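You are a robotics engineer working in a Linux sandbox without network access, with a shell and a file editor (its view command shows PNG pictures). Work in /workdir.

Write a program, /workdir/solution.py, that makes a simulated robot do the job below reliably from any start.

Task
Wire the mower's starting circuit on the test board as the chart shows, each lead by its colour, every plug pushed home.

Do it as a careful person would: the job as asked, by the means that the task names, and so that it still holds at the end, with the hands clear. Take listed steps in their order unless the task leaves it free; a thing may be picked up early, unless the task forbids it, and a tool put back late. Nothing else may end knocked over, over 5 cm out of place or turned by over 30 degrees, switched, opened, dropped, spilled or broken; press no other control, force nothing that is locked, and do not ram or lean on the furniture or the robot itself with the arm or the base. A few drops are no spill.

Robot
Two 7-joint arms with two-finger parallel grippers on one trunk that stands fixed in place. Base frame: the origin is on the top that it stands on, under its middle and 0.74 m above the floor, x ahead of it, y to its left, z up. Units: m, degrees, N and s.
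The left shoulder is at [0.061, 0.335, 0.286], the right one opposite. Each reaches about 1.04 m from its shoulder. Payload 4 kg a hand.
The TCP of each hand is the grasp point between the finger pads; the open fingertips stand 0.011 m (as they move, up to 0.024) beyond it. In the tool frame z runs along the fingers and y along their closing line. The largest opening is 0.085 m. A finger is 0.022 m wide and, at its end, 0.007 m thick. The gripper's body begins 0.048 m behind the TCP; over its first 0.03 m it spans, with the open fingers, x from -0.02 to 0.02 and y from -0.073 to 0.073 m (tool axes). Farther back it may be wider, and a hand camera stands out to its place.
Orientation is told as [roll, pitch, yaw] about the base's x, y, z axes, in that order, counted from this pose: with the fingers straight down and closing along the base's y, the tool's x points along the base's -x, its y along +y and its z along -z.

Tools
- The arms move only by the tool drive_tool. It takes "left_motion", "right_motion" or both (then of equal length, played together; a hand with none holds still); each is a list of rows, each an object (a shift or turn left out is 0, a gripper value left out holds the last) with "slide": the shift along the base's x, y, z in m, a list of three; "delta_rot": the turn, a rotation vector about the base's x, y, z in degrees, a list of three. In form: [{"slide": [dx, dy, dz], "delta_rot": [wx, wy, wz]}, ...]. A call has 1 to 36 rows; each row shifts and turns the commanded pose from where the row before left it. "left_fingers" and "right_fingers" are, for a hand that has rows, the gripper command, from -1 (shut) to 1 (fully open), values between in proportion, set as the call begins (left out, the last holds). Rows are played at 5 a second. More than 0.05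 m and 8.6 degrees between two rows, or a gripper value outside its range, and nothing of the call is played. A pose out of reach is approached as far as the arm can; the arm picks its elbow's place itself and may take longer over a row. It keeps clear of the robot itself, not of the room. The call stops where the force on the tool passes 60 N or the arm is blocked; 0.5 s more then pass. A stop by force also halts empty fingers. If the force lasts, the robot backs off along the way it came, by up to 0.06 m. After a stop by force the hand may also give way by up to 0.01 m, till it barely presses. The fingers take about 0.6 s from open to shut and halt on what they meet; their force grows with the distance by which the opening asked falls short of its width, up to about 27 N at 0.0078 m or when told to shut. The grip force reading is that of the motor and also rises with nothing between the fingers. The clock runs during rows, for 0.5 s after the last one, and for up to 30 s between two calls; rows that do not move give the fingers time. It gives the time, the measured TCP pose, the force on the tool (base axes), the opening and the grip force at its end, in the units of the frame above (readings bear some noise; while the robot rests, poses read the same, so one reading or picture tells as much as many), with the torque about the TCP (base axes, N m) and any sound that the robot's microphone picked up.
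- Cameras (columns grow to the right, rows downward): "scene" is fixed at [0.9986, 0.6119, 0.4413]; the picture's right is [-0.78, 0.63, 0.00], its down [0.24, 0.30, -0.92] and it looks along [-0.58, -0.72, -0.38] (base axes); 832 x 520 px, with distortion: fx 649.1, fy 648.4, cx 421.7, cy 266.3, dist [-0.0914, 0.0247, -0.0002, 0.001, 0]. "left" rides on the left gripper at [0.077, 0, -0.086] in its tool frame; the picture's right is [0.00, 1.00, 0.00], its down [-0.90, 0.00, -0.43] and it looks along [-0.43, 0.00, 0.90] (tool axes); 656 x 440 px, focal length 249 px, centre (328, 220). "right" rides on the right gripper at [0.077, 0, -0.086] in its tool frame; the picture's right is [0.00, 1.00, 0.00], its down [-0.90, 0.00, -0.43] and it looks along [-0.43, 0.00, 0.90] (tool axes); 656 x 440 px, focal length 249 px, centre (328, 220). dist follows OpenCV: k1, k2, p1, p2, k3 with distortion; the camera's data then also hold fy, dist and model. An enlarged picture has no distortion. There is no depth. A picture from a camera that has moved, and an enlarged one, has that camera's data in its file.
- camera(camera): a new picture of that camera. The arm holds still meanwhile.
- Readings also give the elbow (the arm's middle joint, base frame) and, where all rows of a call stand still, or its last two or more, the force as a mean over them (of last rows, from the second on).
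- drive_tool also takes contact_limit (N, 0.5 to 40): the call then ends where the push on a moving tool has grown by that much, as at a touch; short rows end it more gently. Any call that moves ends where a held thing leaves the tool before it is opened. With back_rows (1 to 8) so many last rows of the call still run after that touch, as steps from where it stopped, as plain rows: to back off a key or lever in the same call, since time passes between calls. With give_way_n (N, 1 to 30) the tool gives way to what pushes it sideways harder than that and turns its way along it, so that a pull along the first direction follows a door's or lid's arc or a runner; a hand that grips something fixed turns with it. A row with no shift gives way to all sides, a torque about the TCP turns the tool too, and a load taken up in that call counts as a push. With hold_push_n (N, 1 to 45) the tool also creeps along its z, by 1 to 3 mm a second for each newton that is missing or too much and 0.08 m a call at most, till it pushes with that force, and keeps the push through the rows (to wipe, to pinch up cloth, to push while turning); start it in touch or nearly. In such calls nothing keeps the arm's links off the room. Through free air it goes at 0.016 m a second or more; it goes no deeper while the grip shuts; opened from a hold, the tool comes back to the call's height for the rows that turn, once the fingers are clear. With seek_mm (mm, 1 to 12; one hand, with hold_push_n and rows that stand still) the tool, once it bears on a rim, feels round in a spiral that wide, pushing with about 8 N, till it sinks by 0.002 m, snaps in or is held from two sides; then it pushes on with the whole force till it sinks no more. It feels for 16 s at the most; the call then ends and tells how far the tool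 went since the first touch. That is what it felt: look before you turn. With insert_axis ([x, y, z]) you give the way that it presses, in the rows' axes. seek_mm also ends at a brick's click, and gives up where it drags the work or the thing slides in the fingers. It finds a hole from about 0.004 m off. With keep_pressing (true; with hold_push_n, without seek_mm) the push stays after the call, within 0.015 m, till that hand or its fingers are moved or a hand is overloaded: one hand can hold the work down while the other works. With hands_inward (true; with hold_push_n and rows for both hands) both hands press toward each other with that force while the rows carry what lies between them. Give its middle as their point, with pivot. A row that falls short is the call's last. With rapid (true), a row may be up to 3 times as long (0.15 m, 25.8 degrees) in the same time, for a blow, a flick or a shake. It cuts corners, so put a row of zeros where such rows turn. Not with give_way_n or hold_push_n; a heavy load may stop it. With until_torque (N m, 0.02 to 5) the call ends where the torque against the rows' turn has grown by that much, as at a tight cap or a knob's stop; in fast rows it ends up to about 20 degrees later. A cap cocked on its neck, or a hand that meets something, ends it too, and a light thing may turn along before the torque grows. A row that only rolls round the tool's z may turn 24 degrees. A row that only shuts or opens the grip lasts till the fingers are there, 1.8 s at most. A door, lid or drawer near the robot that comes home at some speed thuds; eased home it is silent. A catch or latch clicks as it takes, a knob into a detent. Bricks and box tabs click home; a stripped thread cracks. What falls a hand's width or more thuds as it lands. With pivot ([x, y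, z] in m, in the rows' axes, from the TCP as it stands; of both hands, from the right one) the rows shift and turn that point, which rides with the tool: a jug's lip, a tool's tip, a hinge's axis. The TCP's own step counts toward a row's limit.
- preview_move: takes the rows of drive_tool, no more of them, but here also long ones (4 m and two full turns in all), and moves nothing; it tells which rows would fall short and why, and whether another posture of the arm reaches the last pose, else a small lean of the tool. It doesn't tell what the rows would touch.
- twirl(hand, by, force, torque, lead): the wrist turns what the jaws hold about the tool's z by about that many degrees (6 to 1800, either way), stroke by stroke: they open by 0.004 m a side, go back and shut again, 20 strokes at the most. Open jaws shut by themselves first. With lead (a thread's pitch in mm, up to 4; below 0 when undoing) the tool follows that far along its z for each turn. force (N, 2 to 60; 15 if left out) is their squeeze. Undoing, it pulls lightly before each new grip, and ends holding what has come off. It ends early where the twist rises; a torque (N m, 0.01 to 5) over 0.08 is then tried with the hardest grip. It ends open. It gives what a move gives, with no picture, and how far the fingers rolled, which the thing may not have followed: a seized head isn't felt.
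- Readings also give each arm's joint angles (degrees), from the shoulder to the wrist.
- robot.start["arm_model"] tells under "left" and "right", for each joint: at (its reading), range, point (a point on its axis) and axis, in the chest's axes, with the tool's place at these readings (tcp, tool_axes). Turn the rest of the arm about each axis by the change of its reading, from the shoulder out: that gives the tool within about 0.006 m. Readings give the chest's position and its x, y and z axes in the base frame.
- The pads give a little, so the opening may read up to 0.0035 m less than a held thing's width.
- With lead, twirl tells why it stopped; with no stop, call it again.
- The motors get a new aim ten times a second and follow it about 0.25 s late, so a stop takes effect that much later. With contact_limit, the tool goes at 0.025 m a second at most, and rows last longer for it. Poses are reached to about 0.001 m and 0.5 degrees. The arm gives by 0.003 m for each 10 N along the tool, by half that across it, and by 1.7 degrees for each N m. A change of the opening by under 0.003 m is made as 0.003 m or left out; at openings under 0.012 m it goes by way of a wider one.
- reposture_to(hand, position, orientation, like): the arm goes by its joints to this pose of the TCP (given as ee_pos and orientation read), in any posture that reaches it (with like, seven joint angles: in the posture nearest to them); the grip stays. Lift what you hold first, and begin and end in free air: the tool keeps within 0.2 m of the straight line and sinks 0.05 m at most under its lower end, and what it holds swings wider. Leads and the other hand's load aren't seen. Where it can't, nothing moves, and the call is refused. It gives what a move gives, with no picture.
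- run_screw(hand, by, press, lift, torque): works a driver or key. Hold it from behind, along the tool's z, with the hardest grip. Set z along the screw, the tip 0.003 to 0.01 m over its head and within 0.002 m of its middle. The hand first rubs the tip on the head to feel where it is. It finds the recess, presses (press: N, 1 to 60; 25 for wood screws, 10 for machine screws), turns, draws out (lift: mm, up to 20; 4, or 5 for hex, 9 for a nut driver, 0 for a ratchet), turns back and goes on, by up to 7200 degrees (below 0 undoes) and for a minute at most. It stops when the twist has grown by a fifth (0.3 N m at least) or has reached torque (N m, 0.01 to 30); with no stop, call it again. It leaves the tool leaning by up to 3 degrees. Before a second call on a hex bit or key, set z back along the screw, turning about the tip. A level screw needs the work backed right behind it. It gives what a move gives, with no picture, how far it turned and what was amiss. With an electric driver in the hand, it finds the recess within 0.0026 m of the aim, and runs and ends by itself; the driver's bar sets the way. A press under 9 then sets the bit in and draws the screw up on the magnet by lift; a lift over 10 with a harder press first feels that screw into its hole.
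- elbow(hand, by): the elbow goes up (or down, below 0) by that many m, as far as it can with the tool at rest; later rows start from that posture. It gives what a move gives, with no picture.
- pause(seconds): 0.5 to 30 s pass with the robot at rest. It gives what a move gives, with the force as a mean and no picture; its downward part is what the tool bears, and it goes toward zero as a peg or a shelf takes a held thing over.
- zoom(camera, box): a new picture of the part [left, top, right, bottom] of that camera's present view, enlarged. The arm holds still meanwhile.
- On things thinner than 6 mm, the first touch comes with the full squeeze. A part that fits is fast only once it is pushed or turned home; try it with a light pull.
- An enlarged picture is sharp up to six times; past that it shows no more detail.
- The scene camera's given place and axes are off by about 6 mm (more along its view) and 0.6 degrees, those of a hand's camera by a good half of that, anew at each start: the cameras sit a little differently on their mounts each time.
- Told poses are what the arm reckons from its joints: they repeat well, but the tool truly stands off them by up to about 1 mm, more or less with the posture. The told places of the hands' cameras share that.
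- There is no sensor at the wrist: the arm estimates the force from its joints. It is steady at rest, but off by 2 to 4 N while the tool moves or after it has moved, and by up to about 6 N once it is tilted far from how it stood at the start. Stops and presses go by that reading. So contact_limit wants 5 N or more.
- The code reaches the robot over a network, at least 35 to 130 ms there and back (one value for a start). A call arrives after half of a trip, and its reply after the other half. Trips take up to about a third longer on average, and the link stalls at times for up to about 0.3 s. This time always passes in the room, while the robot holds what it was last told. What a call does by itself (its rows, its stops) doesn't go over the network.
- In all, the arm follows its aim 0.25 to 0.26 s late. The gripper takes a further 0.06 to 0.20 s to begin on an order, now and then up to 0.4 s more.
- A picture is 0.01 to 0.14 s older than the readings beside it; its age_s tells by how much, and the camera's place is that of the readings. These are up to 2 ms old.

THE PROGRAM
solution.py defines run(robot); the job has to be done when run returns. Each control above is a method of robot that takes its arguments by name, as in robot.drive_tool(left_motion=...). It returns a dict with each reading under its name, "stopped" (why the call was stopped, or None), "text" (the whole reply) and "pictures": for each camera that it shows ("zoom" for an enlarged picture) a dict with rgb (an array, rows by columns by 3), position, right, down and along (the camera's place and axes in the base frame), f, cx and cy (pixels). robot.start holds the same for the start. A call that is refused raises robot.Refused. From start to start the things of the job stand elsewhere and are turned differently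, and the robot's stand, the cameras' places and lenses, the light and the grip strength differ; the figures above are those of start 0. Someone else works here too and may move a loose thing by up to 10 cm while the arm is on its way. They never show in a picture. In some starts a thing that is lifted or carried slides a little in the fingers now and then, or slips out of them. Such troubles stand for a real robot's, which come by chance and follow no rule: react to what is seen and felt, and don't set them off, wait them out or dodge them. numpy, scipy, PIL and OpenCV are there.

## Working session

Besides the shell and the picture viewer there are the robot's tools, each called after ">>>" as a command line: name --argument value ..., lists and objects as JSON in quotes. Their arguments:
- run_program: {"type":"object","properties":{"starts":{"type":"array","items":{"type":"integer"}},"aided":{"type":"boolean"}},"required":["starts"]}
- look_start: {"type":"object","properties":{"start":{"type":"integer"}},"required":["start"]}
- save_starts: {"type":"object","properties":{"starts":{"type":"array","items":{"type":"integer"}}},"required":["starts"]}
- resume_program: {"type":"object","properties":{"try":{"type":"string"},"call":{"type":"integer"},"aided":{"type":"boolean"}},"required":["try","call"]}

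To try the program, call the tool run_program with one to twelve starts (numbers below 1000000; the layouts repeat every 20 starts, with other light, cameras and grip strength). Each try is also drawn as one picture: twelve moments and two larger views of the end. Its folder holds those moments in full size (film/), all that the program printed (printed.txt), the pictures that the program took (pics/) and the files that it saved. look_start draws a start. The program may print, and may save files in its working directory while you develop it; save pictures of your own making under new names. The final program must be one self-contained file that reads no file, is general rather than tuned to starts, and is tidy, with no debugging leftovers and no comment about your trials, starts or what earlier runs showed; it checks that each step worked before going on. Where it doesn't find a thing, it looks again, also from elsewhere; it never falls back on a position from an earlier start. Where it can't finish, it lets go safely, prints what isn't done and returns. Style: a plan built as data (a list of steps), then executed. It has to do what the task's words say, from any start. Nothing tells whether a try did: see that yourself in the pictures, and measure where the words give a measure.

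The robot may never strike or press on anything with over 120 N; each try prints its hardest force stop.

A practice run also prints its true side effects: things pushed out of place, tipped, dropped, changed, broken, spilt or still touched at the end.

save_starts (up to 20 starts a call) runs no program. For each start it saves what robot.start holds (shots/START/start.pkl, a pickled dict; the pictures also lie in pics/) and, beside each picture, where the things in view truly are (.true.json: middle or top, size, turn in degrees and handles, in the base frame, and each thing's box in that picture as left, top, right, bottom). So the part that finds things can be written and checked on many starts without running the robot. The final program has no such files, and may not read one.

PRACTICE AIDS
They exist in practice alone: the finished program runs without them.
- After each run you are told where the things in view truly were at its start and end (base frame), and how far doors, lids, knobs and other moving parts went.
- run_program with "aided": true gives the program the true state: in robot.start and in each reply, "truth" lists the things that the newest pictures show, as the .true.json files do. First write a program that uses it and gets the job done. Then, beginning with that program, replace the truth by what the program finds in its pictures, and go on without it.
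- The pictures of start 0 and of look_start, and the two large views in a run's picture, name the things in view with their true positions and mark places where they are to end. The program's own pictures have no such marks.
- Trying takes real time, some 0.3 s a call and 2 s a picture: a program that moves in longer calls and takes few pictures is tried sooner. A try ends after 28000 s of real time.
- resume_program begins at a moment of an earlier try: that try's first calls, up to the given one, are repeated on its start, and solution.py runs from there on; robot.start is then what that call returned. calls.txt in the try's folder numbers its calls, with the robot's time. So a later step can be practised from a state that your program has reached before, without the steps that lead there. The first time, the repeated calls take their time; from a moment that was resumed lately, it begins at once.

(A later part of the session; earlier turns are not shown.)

View /workdir/w/a.png

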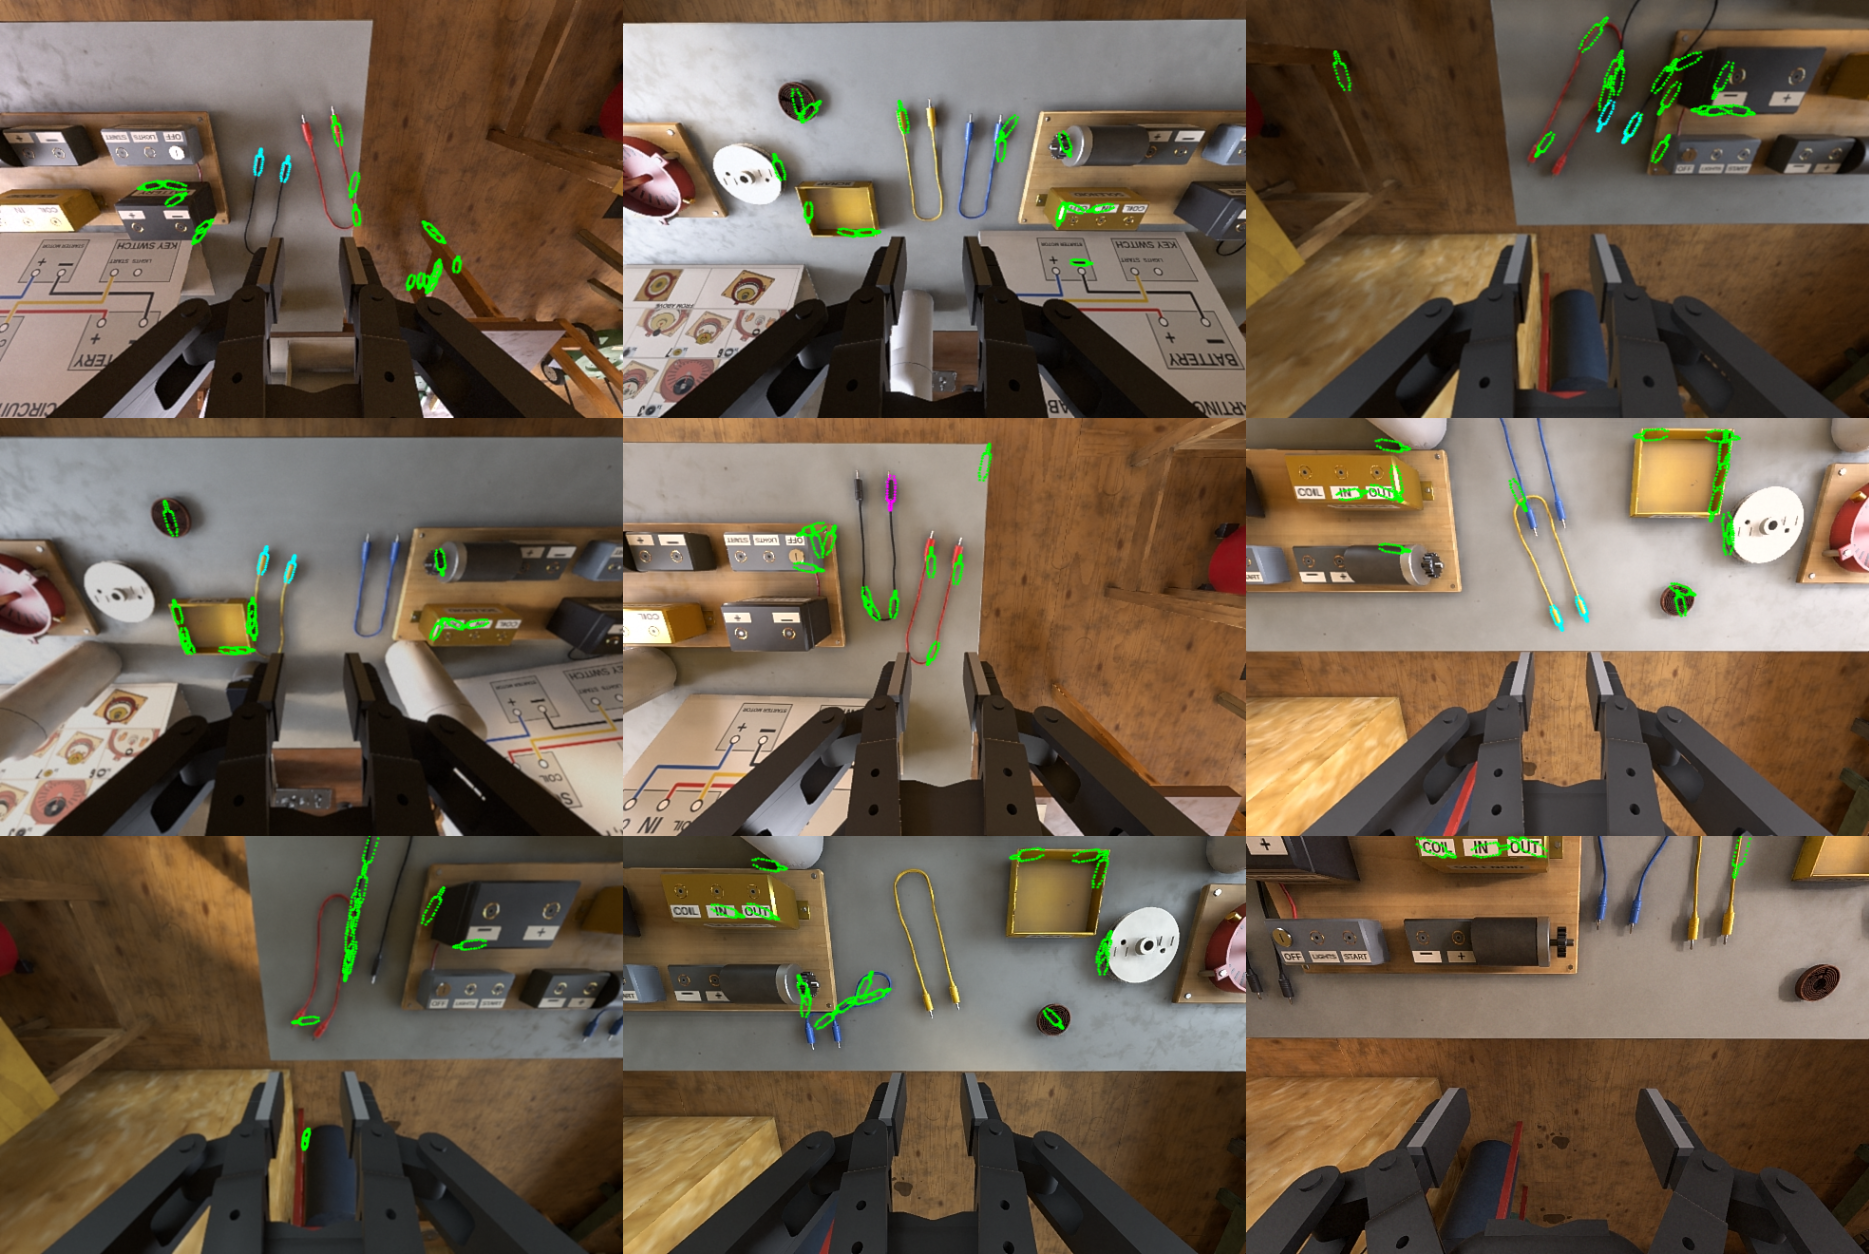

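```bash
cd /workdir && ls && wc -l src/* && cat src/a_model.py && cat build.py
```

```text
build.py
pics
runs
shots
solution.py
src
start0
w
  157 src/a_model.py
  295 src/b_vision.py
  115 src/b_vision2.py
  159 src/c_arm.py
  201 src/d_rig.py
   90 src/f_job.py
   13 src/g_run.py
  120 src/z_dev.py
 1150 total
"""Wire the mower's starting circuit as its chart shows.

The leads lie flat and the sockets face up. A plug is therefore taken with the hand leaning over its
cord, stood upright by tipping the hand the other way, lined up by the hand's camera and pushed in
till it snaps. Where the arm can't lean like that, the plug is first laid down in a better place.
Lengths are in metres, angles in radians, unless a name says otherwise.
"""
import copy

import cv2
import numpy as np
from scipy.ndimage import distance_transform_edt, map_coordinates
from scipy.optimize import least_squares
from scipy.spatial.transform import Rotation

DEG = np.pi / 180
UP = np.array([0.0, 0.0, 1.0])
HANDS = ("left", "right")

# ---------------------------------------------------------------------------------------------
# The things. Board frame: origin under the plate's middle, x to its front, y toward the solenoid.
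# ---------------------------------------------------------------------------------------------

BOARD_BOXES = [  # least corner, greatest corner, material
    ((-0.105, -0.210, 0.000), (0.105, 0.210, 0.012), "wood"),
    ((-0.080, -0.193, 0.012), (-0.009, -0.079, 0.098), "dark"),
    ((-0.077, 0.030, 0.012), (-0.025, 0.168, 0.072), "brass"),
    ((0.031, -0.193, 0.012), (0.085, -0.067, 0.052), "grey"),
    ((0.031, -0.016, 0.012), (0.085, 0.072, 0.052), "dark"),
    ((0.028, 0.072, 0.012), (0.088, 0.174, 0.074), "dark"),
    ((0.040, 0.174, 0.024), (0.076, 0.196, 0.061), "dark"),
]
SOCKETS = {
    "battery -": (-0.0521, -0.1698, 0.098), "battery +": (-0.0521, -0.1018, 0.098),
    "solenoid COIL": (-0.0567, 0.053, 0.072), "solenoid IN": (-0.0567, 0.099, 0.072),
    "solenoid OUT": (-0.0567, 0.145, 0.072),
    "switch LIGHTS": (0.0528, -0.1309, 0.052), "switch START": (0.0528, -0.0889, 0.052),
    "motor -": (0.053, 0.0059, 0.052), "motor +": (0.053, 0.0519, 0.052),
}
LABEL_OFFSET = (0.023, 0.0, 0.00025)  # from a socket to the middle of its white label
LABEL_HALF = (0.0071, 0.0181)

# The chart is a leaning panel; places on it are (across from its middle, up from its foot).
CHART_HALF_WIDTH, CHART_HEIGHT, CHART_DEPTH, CHART_SLOPE = 0.21, 0.30, 0.193, 62 * DEG
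CHART_TERMINALS = {
    "battery -": (-0.1595, 0.174), "battery +": (-0.0885, 0.174),
    "solenoid COIL": (0.072, 0.180), "solenoid IN": (0.120, 0.180), "solenoid OUT": (0.168, 0.180),
    "switch LIGHTS": (-0.120, 0.087), "switch START": (-0.076, 0.087),
    "motor -": (0.0235, 0.087), "motor +": (0.072, 0.087),
}
CHART_FRAMES = [(-0.184, 0.157, -0.0645, 0.240), (0.047, 0.163, 0.193, 0.246),
                (-0.186, 0.019, -0.055, 0.104), (0.001, 0.019, 0.095, 0.104)]
CHART_TEXTS = [(-0.185, 0.278, 0.185, 0.292), (-0.177, 0.219, -0.072, 0.234), (0.057, 0.224, 0.183, 0.241),
               (0.054, 0.196, 0.186, 0.208), (-0.180, 0.025, -0.062, 0.039), (0.006, 0.029, 0.088, 0.036),
               (-0.139, 0.060, -0.058, 0.068), (-0.172, 0.200, -0.146, 0.205), (0.011, 0.068, 0.037, 0.073)]

COLOURS = ("yellow", "red", "blue", "black")  # in this order the fewest leads get in the hand's way
PLUG_RADIUS, PLUG_FACE, PLUG_TIP = 0.006, 0.015, 0.029  # its face and its pin's tip, from its middle
OPEN = 0.03  # the fingers' opening for taking a plug
LEAD_SPARE = 0.19  # a lead is this much longer than the way between its sockets


class Trouble(Exception):
    """A step didn't work out; the message says how."""


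# ---------------------------------------------------------------------------------------------
# Geometry
# ---------------------------------------------------------------------------------------------

def unit(v):
    return v / (np.linalg.norm(v, axis=-1, keepdims=True) + 1e-12)


def wrap(angle):
    return (angle + np.pi) % (2 * np.pi) - np.pi


def heading(angle):
    return np.stack([np.cos(angle), np.sin(angle), np.zeros_like(angle)], -1)


def bearing(v):
    return np.arctan2(v[..., 1], v[..., 0])


def spin(axis, angle):
    """Rotation matrices about the coordinate axis 0, 1 or 2."""
    angle = np.asarray(angle, float)
    i, j = (axis + 1) % 3, (axis + 2) % 3
    m = np.zeros(angle.shape + (3, 3))
    m[..., axis, axis] = 1
    m[..., i, i] = m[..., j, j] = np.cos(angle)
    m[..., j, i] = np.sin(angle)
    m[..., i, j] = -np.sin(angle)
    return m


def turned(rotation, v):
    return (rotation @ np.asarray(v, float)[..., None])[..., 0]


def transposed(rotation):
    return np.swapaxes(rotation, -1, -2)


def grid(*axes):
    """Every combination of the values, a row each."""
    return np.stack(np.meshgrid(*axes, indexing="ij"), -1).reshape(-1, len(axes))


def span(half, step):
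    n = int(round(half / step))
    return np.arange(-n, n + 1) * step


def placed(pose, points):
    """Points of a thing that stands at pose (x, y, yaw), in the base frame; poses may be many."""
    pose = np.asarray(pose, float)
    shift = np.concatenate([pose[..., :2], np.zeros_like(pose[..., :1])], -1)
    moved = np.asarray(points, float) @ transposed(spin(2, pose[..., 2]))
    return moved + (shift[..., None, :] if pose.ndim > 1 else shift)


def relative(pose, points):
    return (points - [pose[0], pose[1], 0]) @ spin(2, pose[2])


def box_distance(points, low, high):
    outside = np.maximum(np.subtract(low, points), np.subtract(points, high))
    return np.linalg.norm(np.maximum(outside, 0), axis=-1) + np.minimum(outside.max(-1), 0)


def segment_distance(points, a, b):
    t = np.clip((points - a) @ (b - a) / ((b - a) @ (b - a) + 1e-12), 0, 1)
    return np.linalg.norm(points - a - t[..., None] * (b - a), axis=-1)


def hidden_by_board(board, eye, points):
    """Which of the points the board's parts hide from the eye."""
    eye, points = relative(board, eye), relative(board, points)
    way = points - eye
    way = np.where(np.abs(way) < 1e-9, 1e-9, way)
    hidden = np.zeros(points.shape[:-1], bool)
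    for low, high, _ in BOARD_BOXES:
        a, b = (low - eye) / way, (high - eye) / way
        enter, leave = np.minimum(a, b).max(-1), np.maximum(a, b).min(-1)
        hidden |= (enter < leave) & (enter < 0.995) & (leave > 0)
    return hidden


def on_chart(across, up):
    """Places on the chart's panel in the chart's frame (origin at the middle of its foot, x to its front)."""
    across, up = np.broadcast_arrays(across, up)
    return np.stack([-up * np.cos(CHART_SLOPE), across, up * np.sin(CHART_SLOPE)], -1)


import glob,sys
files=sorted(glob.glob('/workdir/src/[a-y]*.py'))
if len(sys.argv)>1 and sys.argv[1]=='dev': files.append('/workdir/src/z_dev.py')
open('/workdir/solution.py','w').write(''.join(open(f).read() for f in files))
compile(open('/workdir/solution.py').read(),'s','exec')
```

```bash
cd /workdir && cat src/b_vision.py src/b_vision2.py
```

```text
# ---------------------------------------------------------------------------------------------
# Pictures
# ---------------------------------------------------------------------------------------------

class View:
    """A picture with its camera. mount is the camera's error: a shift and a turn in its own axes."""

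    def __init__(self, picture, mount=np.zeros(6), cover=None):
        self.picture, self.cover = picture, cover
        self.rgb = np.asarray(picture["rgb"], np.float32)
        self.size = np.array(self.rgb.shape[1::-1])
        self.focal = np.array([picture["f"], picture.get("fy", picture["f"])])
        self.centre = np.array([picture["cx"], picture["cy"]])
        self.radial = picture["dist"][:2] if "dist" in picture else None
        self.remount(mount)

    def remount(self, mount):
        axes = np.array([self.picture[name] for name in ("right", "down", "along")], float)
        self.eye = self.picture["position"] + mount[:3] @ axes
        self.axes = Rotation.from_rotvec(mount[3:]).as_matrix().T @ axes
        return self

    def project(self, points):
        local = (points - self.eye) @ self.axes.T
        flat = local[..., :2] / np.maximum(local[..., 2:], 1e-3)
        if self.radial is not None:
            r2 = np.minimum((flat ** 2).sum(-1, keepdims=True), 1.5)
            flat = flat * (1 + self.radial[0] * r2 + self.radial[1] * r2 ** 2)
        return flat * self.focal + self.centre

    def inside(self, pixels, border=2):
        return ((pixels > border) & (pixels < self.size - border)).all(-1)

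    def sample(self, image, pixels):
        """The image's values at these pixels, interpolated."""
        flat = pixels.reshape(-1, 2).astype(np.float32) - 0.5
        count = len(flat)
        flat = np.resize(flat, (count // 4096 + 1, 4096, 2))
        values = cv2.remap(image, flat, None, cv2.INTER_LINEAR, borderMode=cv2.BORDER_REPLICATE)
        return values.reshape((-1,) + image.shape[2:])[:count].reshape(pixels.shape[:-1] + image.shape[2:])

    def shows(self, points):
        """Which points lie in the picture and not behind the hand's own fingers."""
        pixels = self.project(points)
        shown = self.inside(pixels)
        return shown if self.cover is None else shown & (self.sample(self.cover, pixels) < 0.5)

    def cover_with(self, centres, radii):
        """Notes the part of the picture that these balls hide."""
        self.cover = np.zeros(self.rgb.shape[:2], np.float32)
        depths = (centres - self.eye) @ self.axes[2]
        for pixel, depth, radius in zip(self.project(centres), depths, radii):
            if depth > radius + 0.01:
                size = int(self.focal[0] * radius / depth * 1.15) + 2
                cv2.circle(self.cover, tuple(int(c) for c in pixel), size, 1.0, -1)


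def blurred(image, sigma):
    return cv2.GaussianBlur(np.asarray(image, np.float32), (0, 0), sigma)


def correlation(samples, pattern):
    """Normalised correlation along the last axis."""
    return (unit(samples - samples.mean(-1, keepdims=True)) * unit(pattern - pattern.mean())).sum(-1)


def best_apart(poses, scores, count, apart=0.06):
    """The best few poses that lie apart from one another."""
    scores, best = scores.copy(), []
    while len(best) < count and scores.max() > -np.inf:
        best.append(poses[scores.argmax()])
        scores[np.linalg.norm(poses[:, :2] - best[-1][:2], axis=1) < apart] = -np.inf
    return best


# ---- the board -------------------------------------------------------------------------------

LOOKS = {  # brightness, yellowness
    "table": (0.8, 0.0), "wood": (0.8, 0.55), "dark": (0.0, 0.0), "brass": (0.8, 1.0), "grey": (0.6, -0.1)}


def board_surface(step):
    """Points on the board's parts and on the table round it, with how they look."""
    points, looks = [], []
    for low, high, material in [((-0.135, -0.24, -0.001), (0.135, 0.24, 0.0), "table")] + BOARD_BOXES:
        ticks = [np.linspace(a, b, 2 * max(1, round((b - a) / step)) + 1)[1::2] for a, b in zip(low, high)]
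        faces = [(2, high[2])]
        if high[2] > 0.02:
            faces += [(axis, side[axis]) for axis in (0, 1) for side in (low, high)]
        for axis, level in faces:
            face = grid(*[[level] if i == axis else ticks[i] for i in range(3)])
            points.append(face)
            looks += [LOOKS[material]] * len(face)
    return np.concatenate(points), np.array(looks)


def guess_board(view, count=4):
    """Likely poses of the board in a picture from afar, the best first, each with its score."""
    _, green, blue = np.moveaxis(view.rgb, -1, 0)
    maps = np.dstack([np.minimum(np.log(view.rgb.max(-1) + 15), np.log(np.median(view.rgb.max(-1)) + 15)),
                      (green - blue) / (green + blue + 20)])

    def scores(poses, near, step, blur):
        points, looks = board_surface(step)
        seen = ~hidden_by_board(near, view.eye, placed(near, points))
        image, result = blurred(maps, blur), []
        for some in np.array_split(poses, len(poses) // 2000 + 1):
            values = view.sample(image, view.project(placed(some, points[seen])))
            result.append(sum(correlation(values[..., i], looks[seen, i]) for i in (0, 1)) / 2)
        return np.concatenate(result)

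    middle = view.eye - view.axes[2] * view.eye[2] / view.axes[2, 2]
    poses = grid(np.arange(-0.1, 0.95, 0.02), span(1.1, 0.02), span(30 * DEG, 10 * DEG))
    poses = poses[view.inside(view.project(poses * [1, 1, 0]), 40)]
    poses = poses[np.linalg.norm(poses[:, :2] - middle[:2], axis=1) < 0.45]
    guesses = []
    for pose in best_apart(poses, scores(poses, [middle[0], middle[1], 0], 0.028, 5), count, 0.12):
        for shift, turn, blur in ((0.006, 2.5 * DEG, 2.5), (0.002, 0.8 * DEG, 1.5)):
            near = pose + grid(span(4 * shift, shift), span(4 * shift, shift), span(3 * turn, turn))
            score = scores(near, pose, 0.012, blur)
            pose = near[score.argmax()]
        guesses.append((score.max(), pose))
    return sorted(guesses, key=lambda guess: -guess[0])


def label_edges(sockets=SOCKETS):
    """Points on the edges of the sockets' labels and their outward normals, in the board's frame."""
    outline = [(side, along, side, 0) for side in (-1, 1) for along in np.linspace(-0.85, 0.85, 8)]
    outline += [(along, side, 0, side) for side in (-1, 1) for along in np.linspace(-0.7, 0.7, 6)]
    outline = np.array(outline)
    flat = np.zeros((len(outline), 1))
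    points = [np.add(SOCKETS[name], LABEL_OFFSET) + np.c_[outline[:, :2] * LABEL_HALF, flat] for name in sockets]
    return np.concatenate(points), np.tile(np.c_[outline[:, 2:], flat], (len(points), 1))


def match_labels(view, poses, reach, sockets=SOCKETS):
    """Of these board poses, the one whose labels lie best on white patches, and a score up to 1."""
    points, normals = label_edges(sockets)
    seen = view.shows(placed(poses.mean(0), points))
    if seen.sum() < 12:
        return poses.mean(0), 0.0
    points, normals = points[seen], normals[seen]
    scale = view.focal[0] / np.linalg.norm(placed(poses.mean(0), points.mean(0)) - view.eye)
    white = np.log(blurred(view.rgb[..., 2], max(0.6, 0.3 * reach * scale)) + 15)
    scores = []
    for some in np.array_split(poses, len(poses) // 2000 + 1):
        inner, outer = (view.sample(white, view.project(placed(some, points + side * reach * normals)))
                        for side in (-1, 1))
        scores.append(np.clip((inner - outer) / 0.3, -1, 1).mean(-1))
    scores = np.concatenate(scores)
    return poses[scores.argmax()], scores.max()


def match_board(view, guess):
    """The board's pose in a picture from above, up to a hand's width from the guess, and a score up to 1."""
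    poses = guess + grid(span(0.1, 0.005), span(0.13, 0.005), span(21 * DEG, 1.5 * DEG))
    return match_near(view, match_labels(view, poses, 0.004)[0], turn=1.5 * DEG)


def match_near(view, board, sockets=SOCKETS, turn=0.0):
    """The pose near this one at which the board's labels lie best in the picture, and a score up to 1."""
    for half, step, reach in ((0.012, 0.0015, 0.002), (0.0016, 0.0004, 0.001)):
        poses = board + grid(span(half, step), span(half, step), span(turn, 0.3 * DEG))
        board, score = match_labels(view, poses, reach, sockets)
    return board, score


def trace_edges(view, image, points, normals, reach, least):
    """Seeks, across each edge, where the image falls most steeply going outward.
    Gives which edges were found, their pixels and their normals in the picture."""
    pixels = view.project(points)
    along = unit(view.project(points + 1e-3 * np.cross(UP, normals)) - pixels)
    across = along[:, ::-1] * [1, -1]
    scale = ((view.project(points + 1e-3 * normals) - pixels) * across).sum(-1) / 1e-3
    across *= np.sign(scale)[:, None]
    offsets = np.maximum(np.abs(scale) * reach, 1.5)[:, None] * np.linspace(-1, 1, 61)
    line = pixels[:, None] + offsets[..., None] * across[:, None]
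    fall = view.sample(image, line - 0.7 * across[:, None]) - view.sample(image, line + 0.7 * across[:, None])
    peak, rows = fall.argmax(1), np.arange(len(points))
    weight = np.maximum(fall - 0.6 * fall[rows, peak][:, None], 0)
    weight *= np.abs(offsets - offsets[rows, peak][:, None]) < 2
    offset = (weight * offsets).sum(1) / (weight.sum(1) + 1e-9)
    found = (peak > 0) & (peak < 60) & (fall[rows, peak] > least) & view.shows(points)
    return found, pixels + offset[:, None] * across, across


def measure_labels(view, board, reach=0.0015, sockets=SOCKETS):
    """The label edges that the picture shows: their board points, pixels and normals."""
    points, normals = label_edges(sockets)
    world = placed(board, points)
    found, pixels, across = trace_edges(view, blurred(view.rgb[..., 2], 0.7), world,
                                        normals @ spin(2, board[2]).T, reach, 6)
    found &= ~hidden_by_board(board, view.eye, world)
    return points[found], pixels[found], across[found]


def calibrate(board, mounts, stations):
    """The board's pose and both cameras' mounts that fit best what was seen from the stations, and the
    typical miss in pixels. A station is a hand and its pictures from one place, each with its label edges."""
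    def residuals(x):
        slack = x[15:].reshape(-1, 6)  # the arm stands a little off its told pose at each station
        misses = [x[3:15] / np.tile([0.004] * 3 + [0.008] * 3, 2), (slack / ([0.0004] * 3 + [0.001] * 3)).ravel()]
        for (hand, pictures), error in zip(stations, slack):
            mount = x[3:15].reshape(2, 6)[HANDS.index(hand)] + error
            for view, (points, pixels, across) in pictures:
                miss = ((view.remount(mount).project(placed(x[:3], points)) - pixels) * across).sum(-1)
                misses.append(miss / (1 + (miss / 0.7) ** 2) ** 0.25)
        return np.concatenate(misses)

    x = np.r_[board, mounts["left"], mounts["right"], np.zeros(6 * len(stations))]
    fit = least_squares(residuals, x, x_scale=1e-3, max_nfev=30)
    residuals(fit.x)
    return fit.x[:3], dict(zip(HANDS, fit.x[3:15].reshape(2, 6))), np.median(np.abs(fit.fun))


# ---- the chart -------------------------------------------------------------------------------

def chart_pattern(step):
    """The chart's print without its wires, dark on light, as an image whose rows go up the panel."""
    fine = 0.001
    image = np.ones((round(CHART_HEIGHT / fine), round(2 * CHART_HALF_WIDTH / fine)), np.float32)

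    def at(across, up):
        return round((across + CHART_HALF_WIDTH) / fine), round(up / fine)

    for frame in CHART_FRAMES:
        cv2.rectangle(image, at(*frame[:2]), at(*frame[2:]), 0.85, -1)
        cv2.rectangle(image, at(*frame[:2]), at(*frame[2:]), 0.2, 1)
    for text in CHART_TEXTS:
        cv2.rectangle(image, at(*text[:2]), at(*text[2:]), 0.5, -1)
    for terminal in CHART_TERMINALS.values():
        cv2.circle(image, at(*terminal), 7, 1.0, -1)
        cv2.circle(image, at(*terminal), 7, 0.2, 2)
    return cv2.resize(image, None, fx=fine / step, fy=fine / step, interpolation=cv2.INTER_AREA)


def find_chart(view, near, reach, turn, step):
    """The chart's pose within reach (ahead, aside) and turn of the pose near, and a score up to 1."""
    def ink(image):
        image = np.log(image + 0.05)
        return np.clip(blurred(image, 0.7) - blurred(image, 0.016 / step), -0.25, 0.1)

    pattern = chart_pattern(step)
    rows, columns = pattern.shape
    pattern = ink(pattern)[2:-2, 2:-2]
    distance = np.linalg.norm(placed(near, on_chart(0.0, CHART_HEIGHT / 2)) - view.eye)
    grey = blurred(view.rgb.mean(-1) / 255, max(0.5, 0.3 * step * view.focal[0] / distance))
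    aside, slack = round(reach[1] / step), 3
    across = (np.arange(2 - aside, columns + aside - 2) + 0.5) * step - CHART_HALF_WIDTH
    up = (np.arange(2 - slack, rows + slack - 2) + 0.5) * step
    panel = on_chart(across[None], up[:, None])
    best = (-1.0, near)
    for ahead, yaw in grid(span(reach[0], 3 * step), span(turn, 14 * step)):
        pose = np.r_[placed(near, [ahead, 0, 0])[:2], near[2] + yaw]
        points = placed(pose, panel)
        image = ink(view.sample(grey, view.project(points))) * view.shows(points)
        image += 0.01 * np.sin(np.arange(image.size, dtype=np.float32) ** 2).reshape(image.shape)
        _, score, _, (column, _) = cv2.minMaxLoc(cv2.matchTemplate(image, pattern, cv2.TM_CCOEFF_NORMED))
        if score > best[0]:
            best = (score, np.r_[placed(pose, [0, (column - aside) * step, 0])[:2], pose[2]])
    return best[1], best[0]


def read_chart(view, chart):
    """The colour of the wire at each terminal that the picture shows clearly (None for no wire)."""
    step, half, slack = 0.001, 10, 12
    ticks = np.arange(-half, half + 1)
    ring = np.exp(-((np.hypot(ticks[None], ticks[:, None]) - 7) / 1.2) ** 2).astype(np.float32)
    ticks = np.arange(-half - slack, half + slack + 1) * step
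    colours = {}
    for name, (across, up) in CHART_TERMINALS.items():
        def seen(right, above):
            return view.sample(view.rgb, view.project(placed(chart, on_chart(across + right, up + above))))

        darkness = -np.log(seen(ticks[None], ticks[:, None]).mean(-1) + 10)
        _, score, _, spot = cv2.minMaxLoc(cv2.matchTemplate(darkness, ring, cv2.TM_CCOEFF_NORMED))
        if score < 0.5:
            continue
        across, up = across + (spot[0] - slack) * step, up + (spot[1] - slack) * step
        stub = np.linspace(0.0105, 0.0145, 5) * np.sign(0.135 - up)  # wires leave toward the chart's middle
        if not view.shows(placed(chart, on_chart(across + np.array([[-0.008], [0.008]]), up + stub))).all():
            continue
        paper = np.median(seen(np.array([[-0.008], [0.008]]), stub[None]).reshape(-1, 3), 0)
        red, green, blue = np.median(seen(0.0, stub), 0) / (paper + 1)
        if min(red, green, blue) > 0.8:
            colours[name] = None
        elif abs(red - blue) < 0.25:
            colours[name] = "black"
        elif blue > red:
            colours[name] = "blue"
        else:
            colours[name] = "yellow" if green - blue > red - green else "red"
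    return colours


# ---- the table and the plugs -----------------------------------------------------------------

def likeness(rgb, colour):
    """How much each pixel looks like a lead of this colour; only differences between pixels mean anything."""
    red, green, blue = np.moveaxis(np.log(rgb + 8), -1, 0)
    return {"red": red - np.maximum(green, blue), "yellow": np.minimum(red, green) - blue,
            "blue": blue - np.maximum(red, green - 0.4), "black": -np.maximum(red, np.maximum(green, blue))}[colour]


def level_points(middle, half, level, step):
    """A square raster of points round the middle at this height; rows go along x, columns along y."""
    ticks = span(half, step)
    return grid(middle[0] + ticks, middle[1] + ticks, [level]).reshape(len(ticks), len(ticks), 3)


def spot_plugs(view, colour, points, allowed, count):
    """Plugs that seem to lie at the raster's allowed points: (score, middle, axis), the best first."""
    step = points[0, 1, 1] - points[0, 0, 1]
    image = view.sample(blurred(likeness(view.rgb, colour), 0.7), view.project(points))
    offsets = level_points((0, 0), 0.04, 0, step)
    best, yaws = np.full(image.shape, -1.0), np.zeros(image.shape)
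    for yaw in np.arange(36) * 10 * DEG:
        along, aside = offsets @ heading(yaw), offsets @ heading(yaw + np.pi / 2)

        def mean(back, front, near, far, side=np.abs(aside)):
            part = ((along >= back) & (along <= front) & (side >= near) & (side <= far)).astype(np.float32)
            return cv2.filter2D(image, -1, part / part.sum())

        body, beside_cord = mean(-0.013, 0.013, 0, 0.0045), mean(-0.036, -0.023, 0.005, 0.009)
        around = [mean(-0.013, 0.013, 0.009, 0.013, side) for side in (aside, -aside)]
        around += [mean(0.019, 0.027, 0, 0.006), beside_cord]
        contrast = np.minimum(body - np.array(around), 1.2)
        cord = np.minimum(mean(-0.032, -0.018, 0, 0.002) - beside_cord, 0.8)
        score = 0.5 * contrast.min(0) + 0.3 * contrast.mean(0) + 0.3 * cord
        yaws = np.where(score > best, yaw, yaws)
        best = np.maximum(best, score)
    chosen = allowed & view.shows(points) & (best > 0.2)
    if not chosen.any():
        return []
    rows = np.c_[points[chosen], yaws[chosen], best[chosen]]
    return [(row[4], row[:3], heading(row[3])) for row in best_apart(rows, rows[:, 4], count, 0.02)]


def plug_outline():
    """Points on a plug's outline as rows: along the axis, radius, angle round it, the outward normal's
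    share along the axis, and whether the part there is coloured."""
    rows = [(along, PLUG_RADIUS, 0, 0, 1) for along in (-0.01, -0.0055, -0.0025, 0.002, 0.006, 0.01, 0.013)]
    rows += [(PLUG_FACE, 0.0055, angle, 1, 1) for angle in np.radians([25, 40, 52, 62])]
    rows += [(-0.013, 0.005, 20 * DEG, -1, 1), (-0.015, 0.0037, 0, 0, 1), (-0.019, 0.0031, 0, 0, 1)]
    rows += [(along, 0.0017, 0, 0, 0) for along in (0.018, 0.021, 0.024, 0.0265)]
    rows += [(PLUG_TIP, 0.0007, 60 * DEG, 1, 0)] * 2
    rows = np.array(rows)
    return np.concatenate([rows, rows * [1, 1, -1, 1, 1] + [0, 0, np.pi, 0, 0]]).T


class PlugImage:
    """Tells how well plugs of one colour, in poses to be tried, fit the edges in a picture."""

    def __init__(self, view, colour):
        self.view, self.outline = view, plug_outline()
        self.image = np.dstack([np.log(view.rgb + 12), likeness(view.rgb, colour)])
        self.blurs = {}

    def fit(self, middles, axes, probe):
        """Scores up to 1 from the contrast across the outlines, taken probe metres to each side."""
        view, (along, radius, angle, lengthwise, coloured) = self.view, self.outline
        scale = view.focal[0] / np.linalg.norm(middles.mean(0) - view.eye)
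        reach = round(max(probe * scale, 1.0), 1)
        if reach not in self.blurs:
            self.blurs[reach] = blurred(self.image, 0.6 * reach)
        aside = unit(np.cross(axes, middles - view.eye))[:, None]
        away = np.cross(aside, axes[:, None])
        away = away * np.sign(((middles - view.eye) * axes).sum(-1))[:, None, None] * -lengthwise[:, None]
        points = middles[:, None] + along[:, None] * axes[:, None]
        points = points + radius[:, None] * (np.cos(angle)[:, None] * aside + np.sin(angle)[:, None] * away)
        outward = np.where(lengthwise[:, None] == 0, np.cos(angle)[:, None] * aside, lengthwise[:, None] * axes[:, None])
        pixels = view.project(points)
        normals = reach * unit(view.project(points + 1e-3 * outward) - pixels)
        step = view.sample(self.blurs[reach], pixels - normals) - view.sample(self.blurs[reach], pixels + normals)
        edge = np.linalg.norm(step[..., :3], axis=-1) / np.sqrt(3)
        contrast = np.where(coloured, step[..., 3] + 0.3 * edge, 2 * edge)
        return (contrast / (np.abs(contrast) + 0.35) * view.inside(pixels, reach)).mean(-1)

    def seek(self, middle, axis, frame, spread, probes):
        """The plug that fits best near this one, and its score. spread tells how far it may be off:
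        along the frame's three axes, and turned toward its second and third."""
        random = np.random.default_rng(0)
        spread = np.array(spread)
        mean, cover = np.zeros(5), np.eye(5)

        def plugs(x):
            x = x * spread
            return middle + x[:, :3] @ frame.T, unit(axis + x[:, 3:] @ frame[:, 1:].T)

        for probe in np.repeat(probes, 5):
            tries = random.multivariate_normal(mean, cover, 500)
            scores = self.fit(*plugs(tries), probe) - 0.004 * (tries ** 2).sum(1)
            elite = tries[np.argsort(-scores)[:40]]
            mean, cover = elite.mean(0), 1.5 * np.cov(elite.T) + 0.1 * cover
        middles, axes = plugs(mean[None])
        return middles[0], axes[0], self.fit(middles, axes, probes[-1])[0]


def find_plugs(view, colour, points, allowed):
    """The plugs of this colour that lie at the raster's allowed points: (score, middle, axis), the best first."""
    image, plugs = PlugImage(view, colour), []
    for contrast, middle, axis in spot_plugs(view, colour, points, allowed, 5):
        fits = [image.seek(middle, way, spin(2, bearing(way)), (0.003, 0.0015, 0.0005, 0.12, 0.04), (0.0015, 0.0007))
                for way in (axis, -axis)]
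        middle, axis, score = max(fits, key=lambda fit: fit[2])
        if all(np.linalg.norm(middle - plug[1]) > 0.011 for plug in plugs):
            plugs.append((score, middle, axis, contrast))
    return sorted(plugs, key=lambda plug: -plug[0])
```

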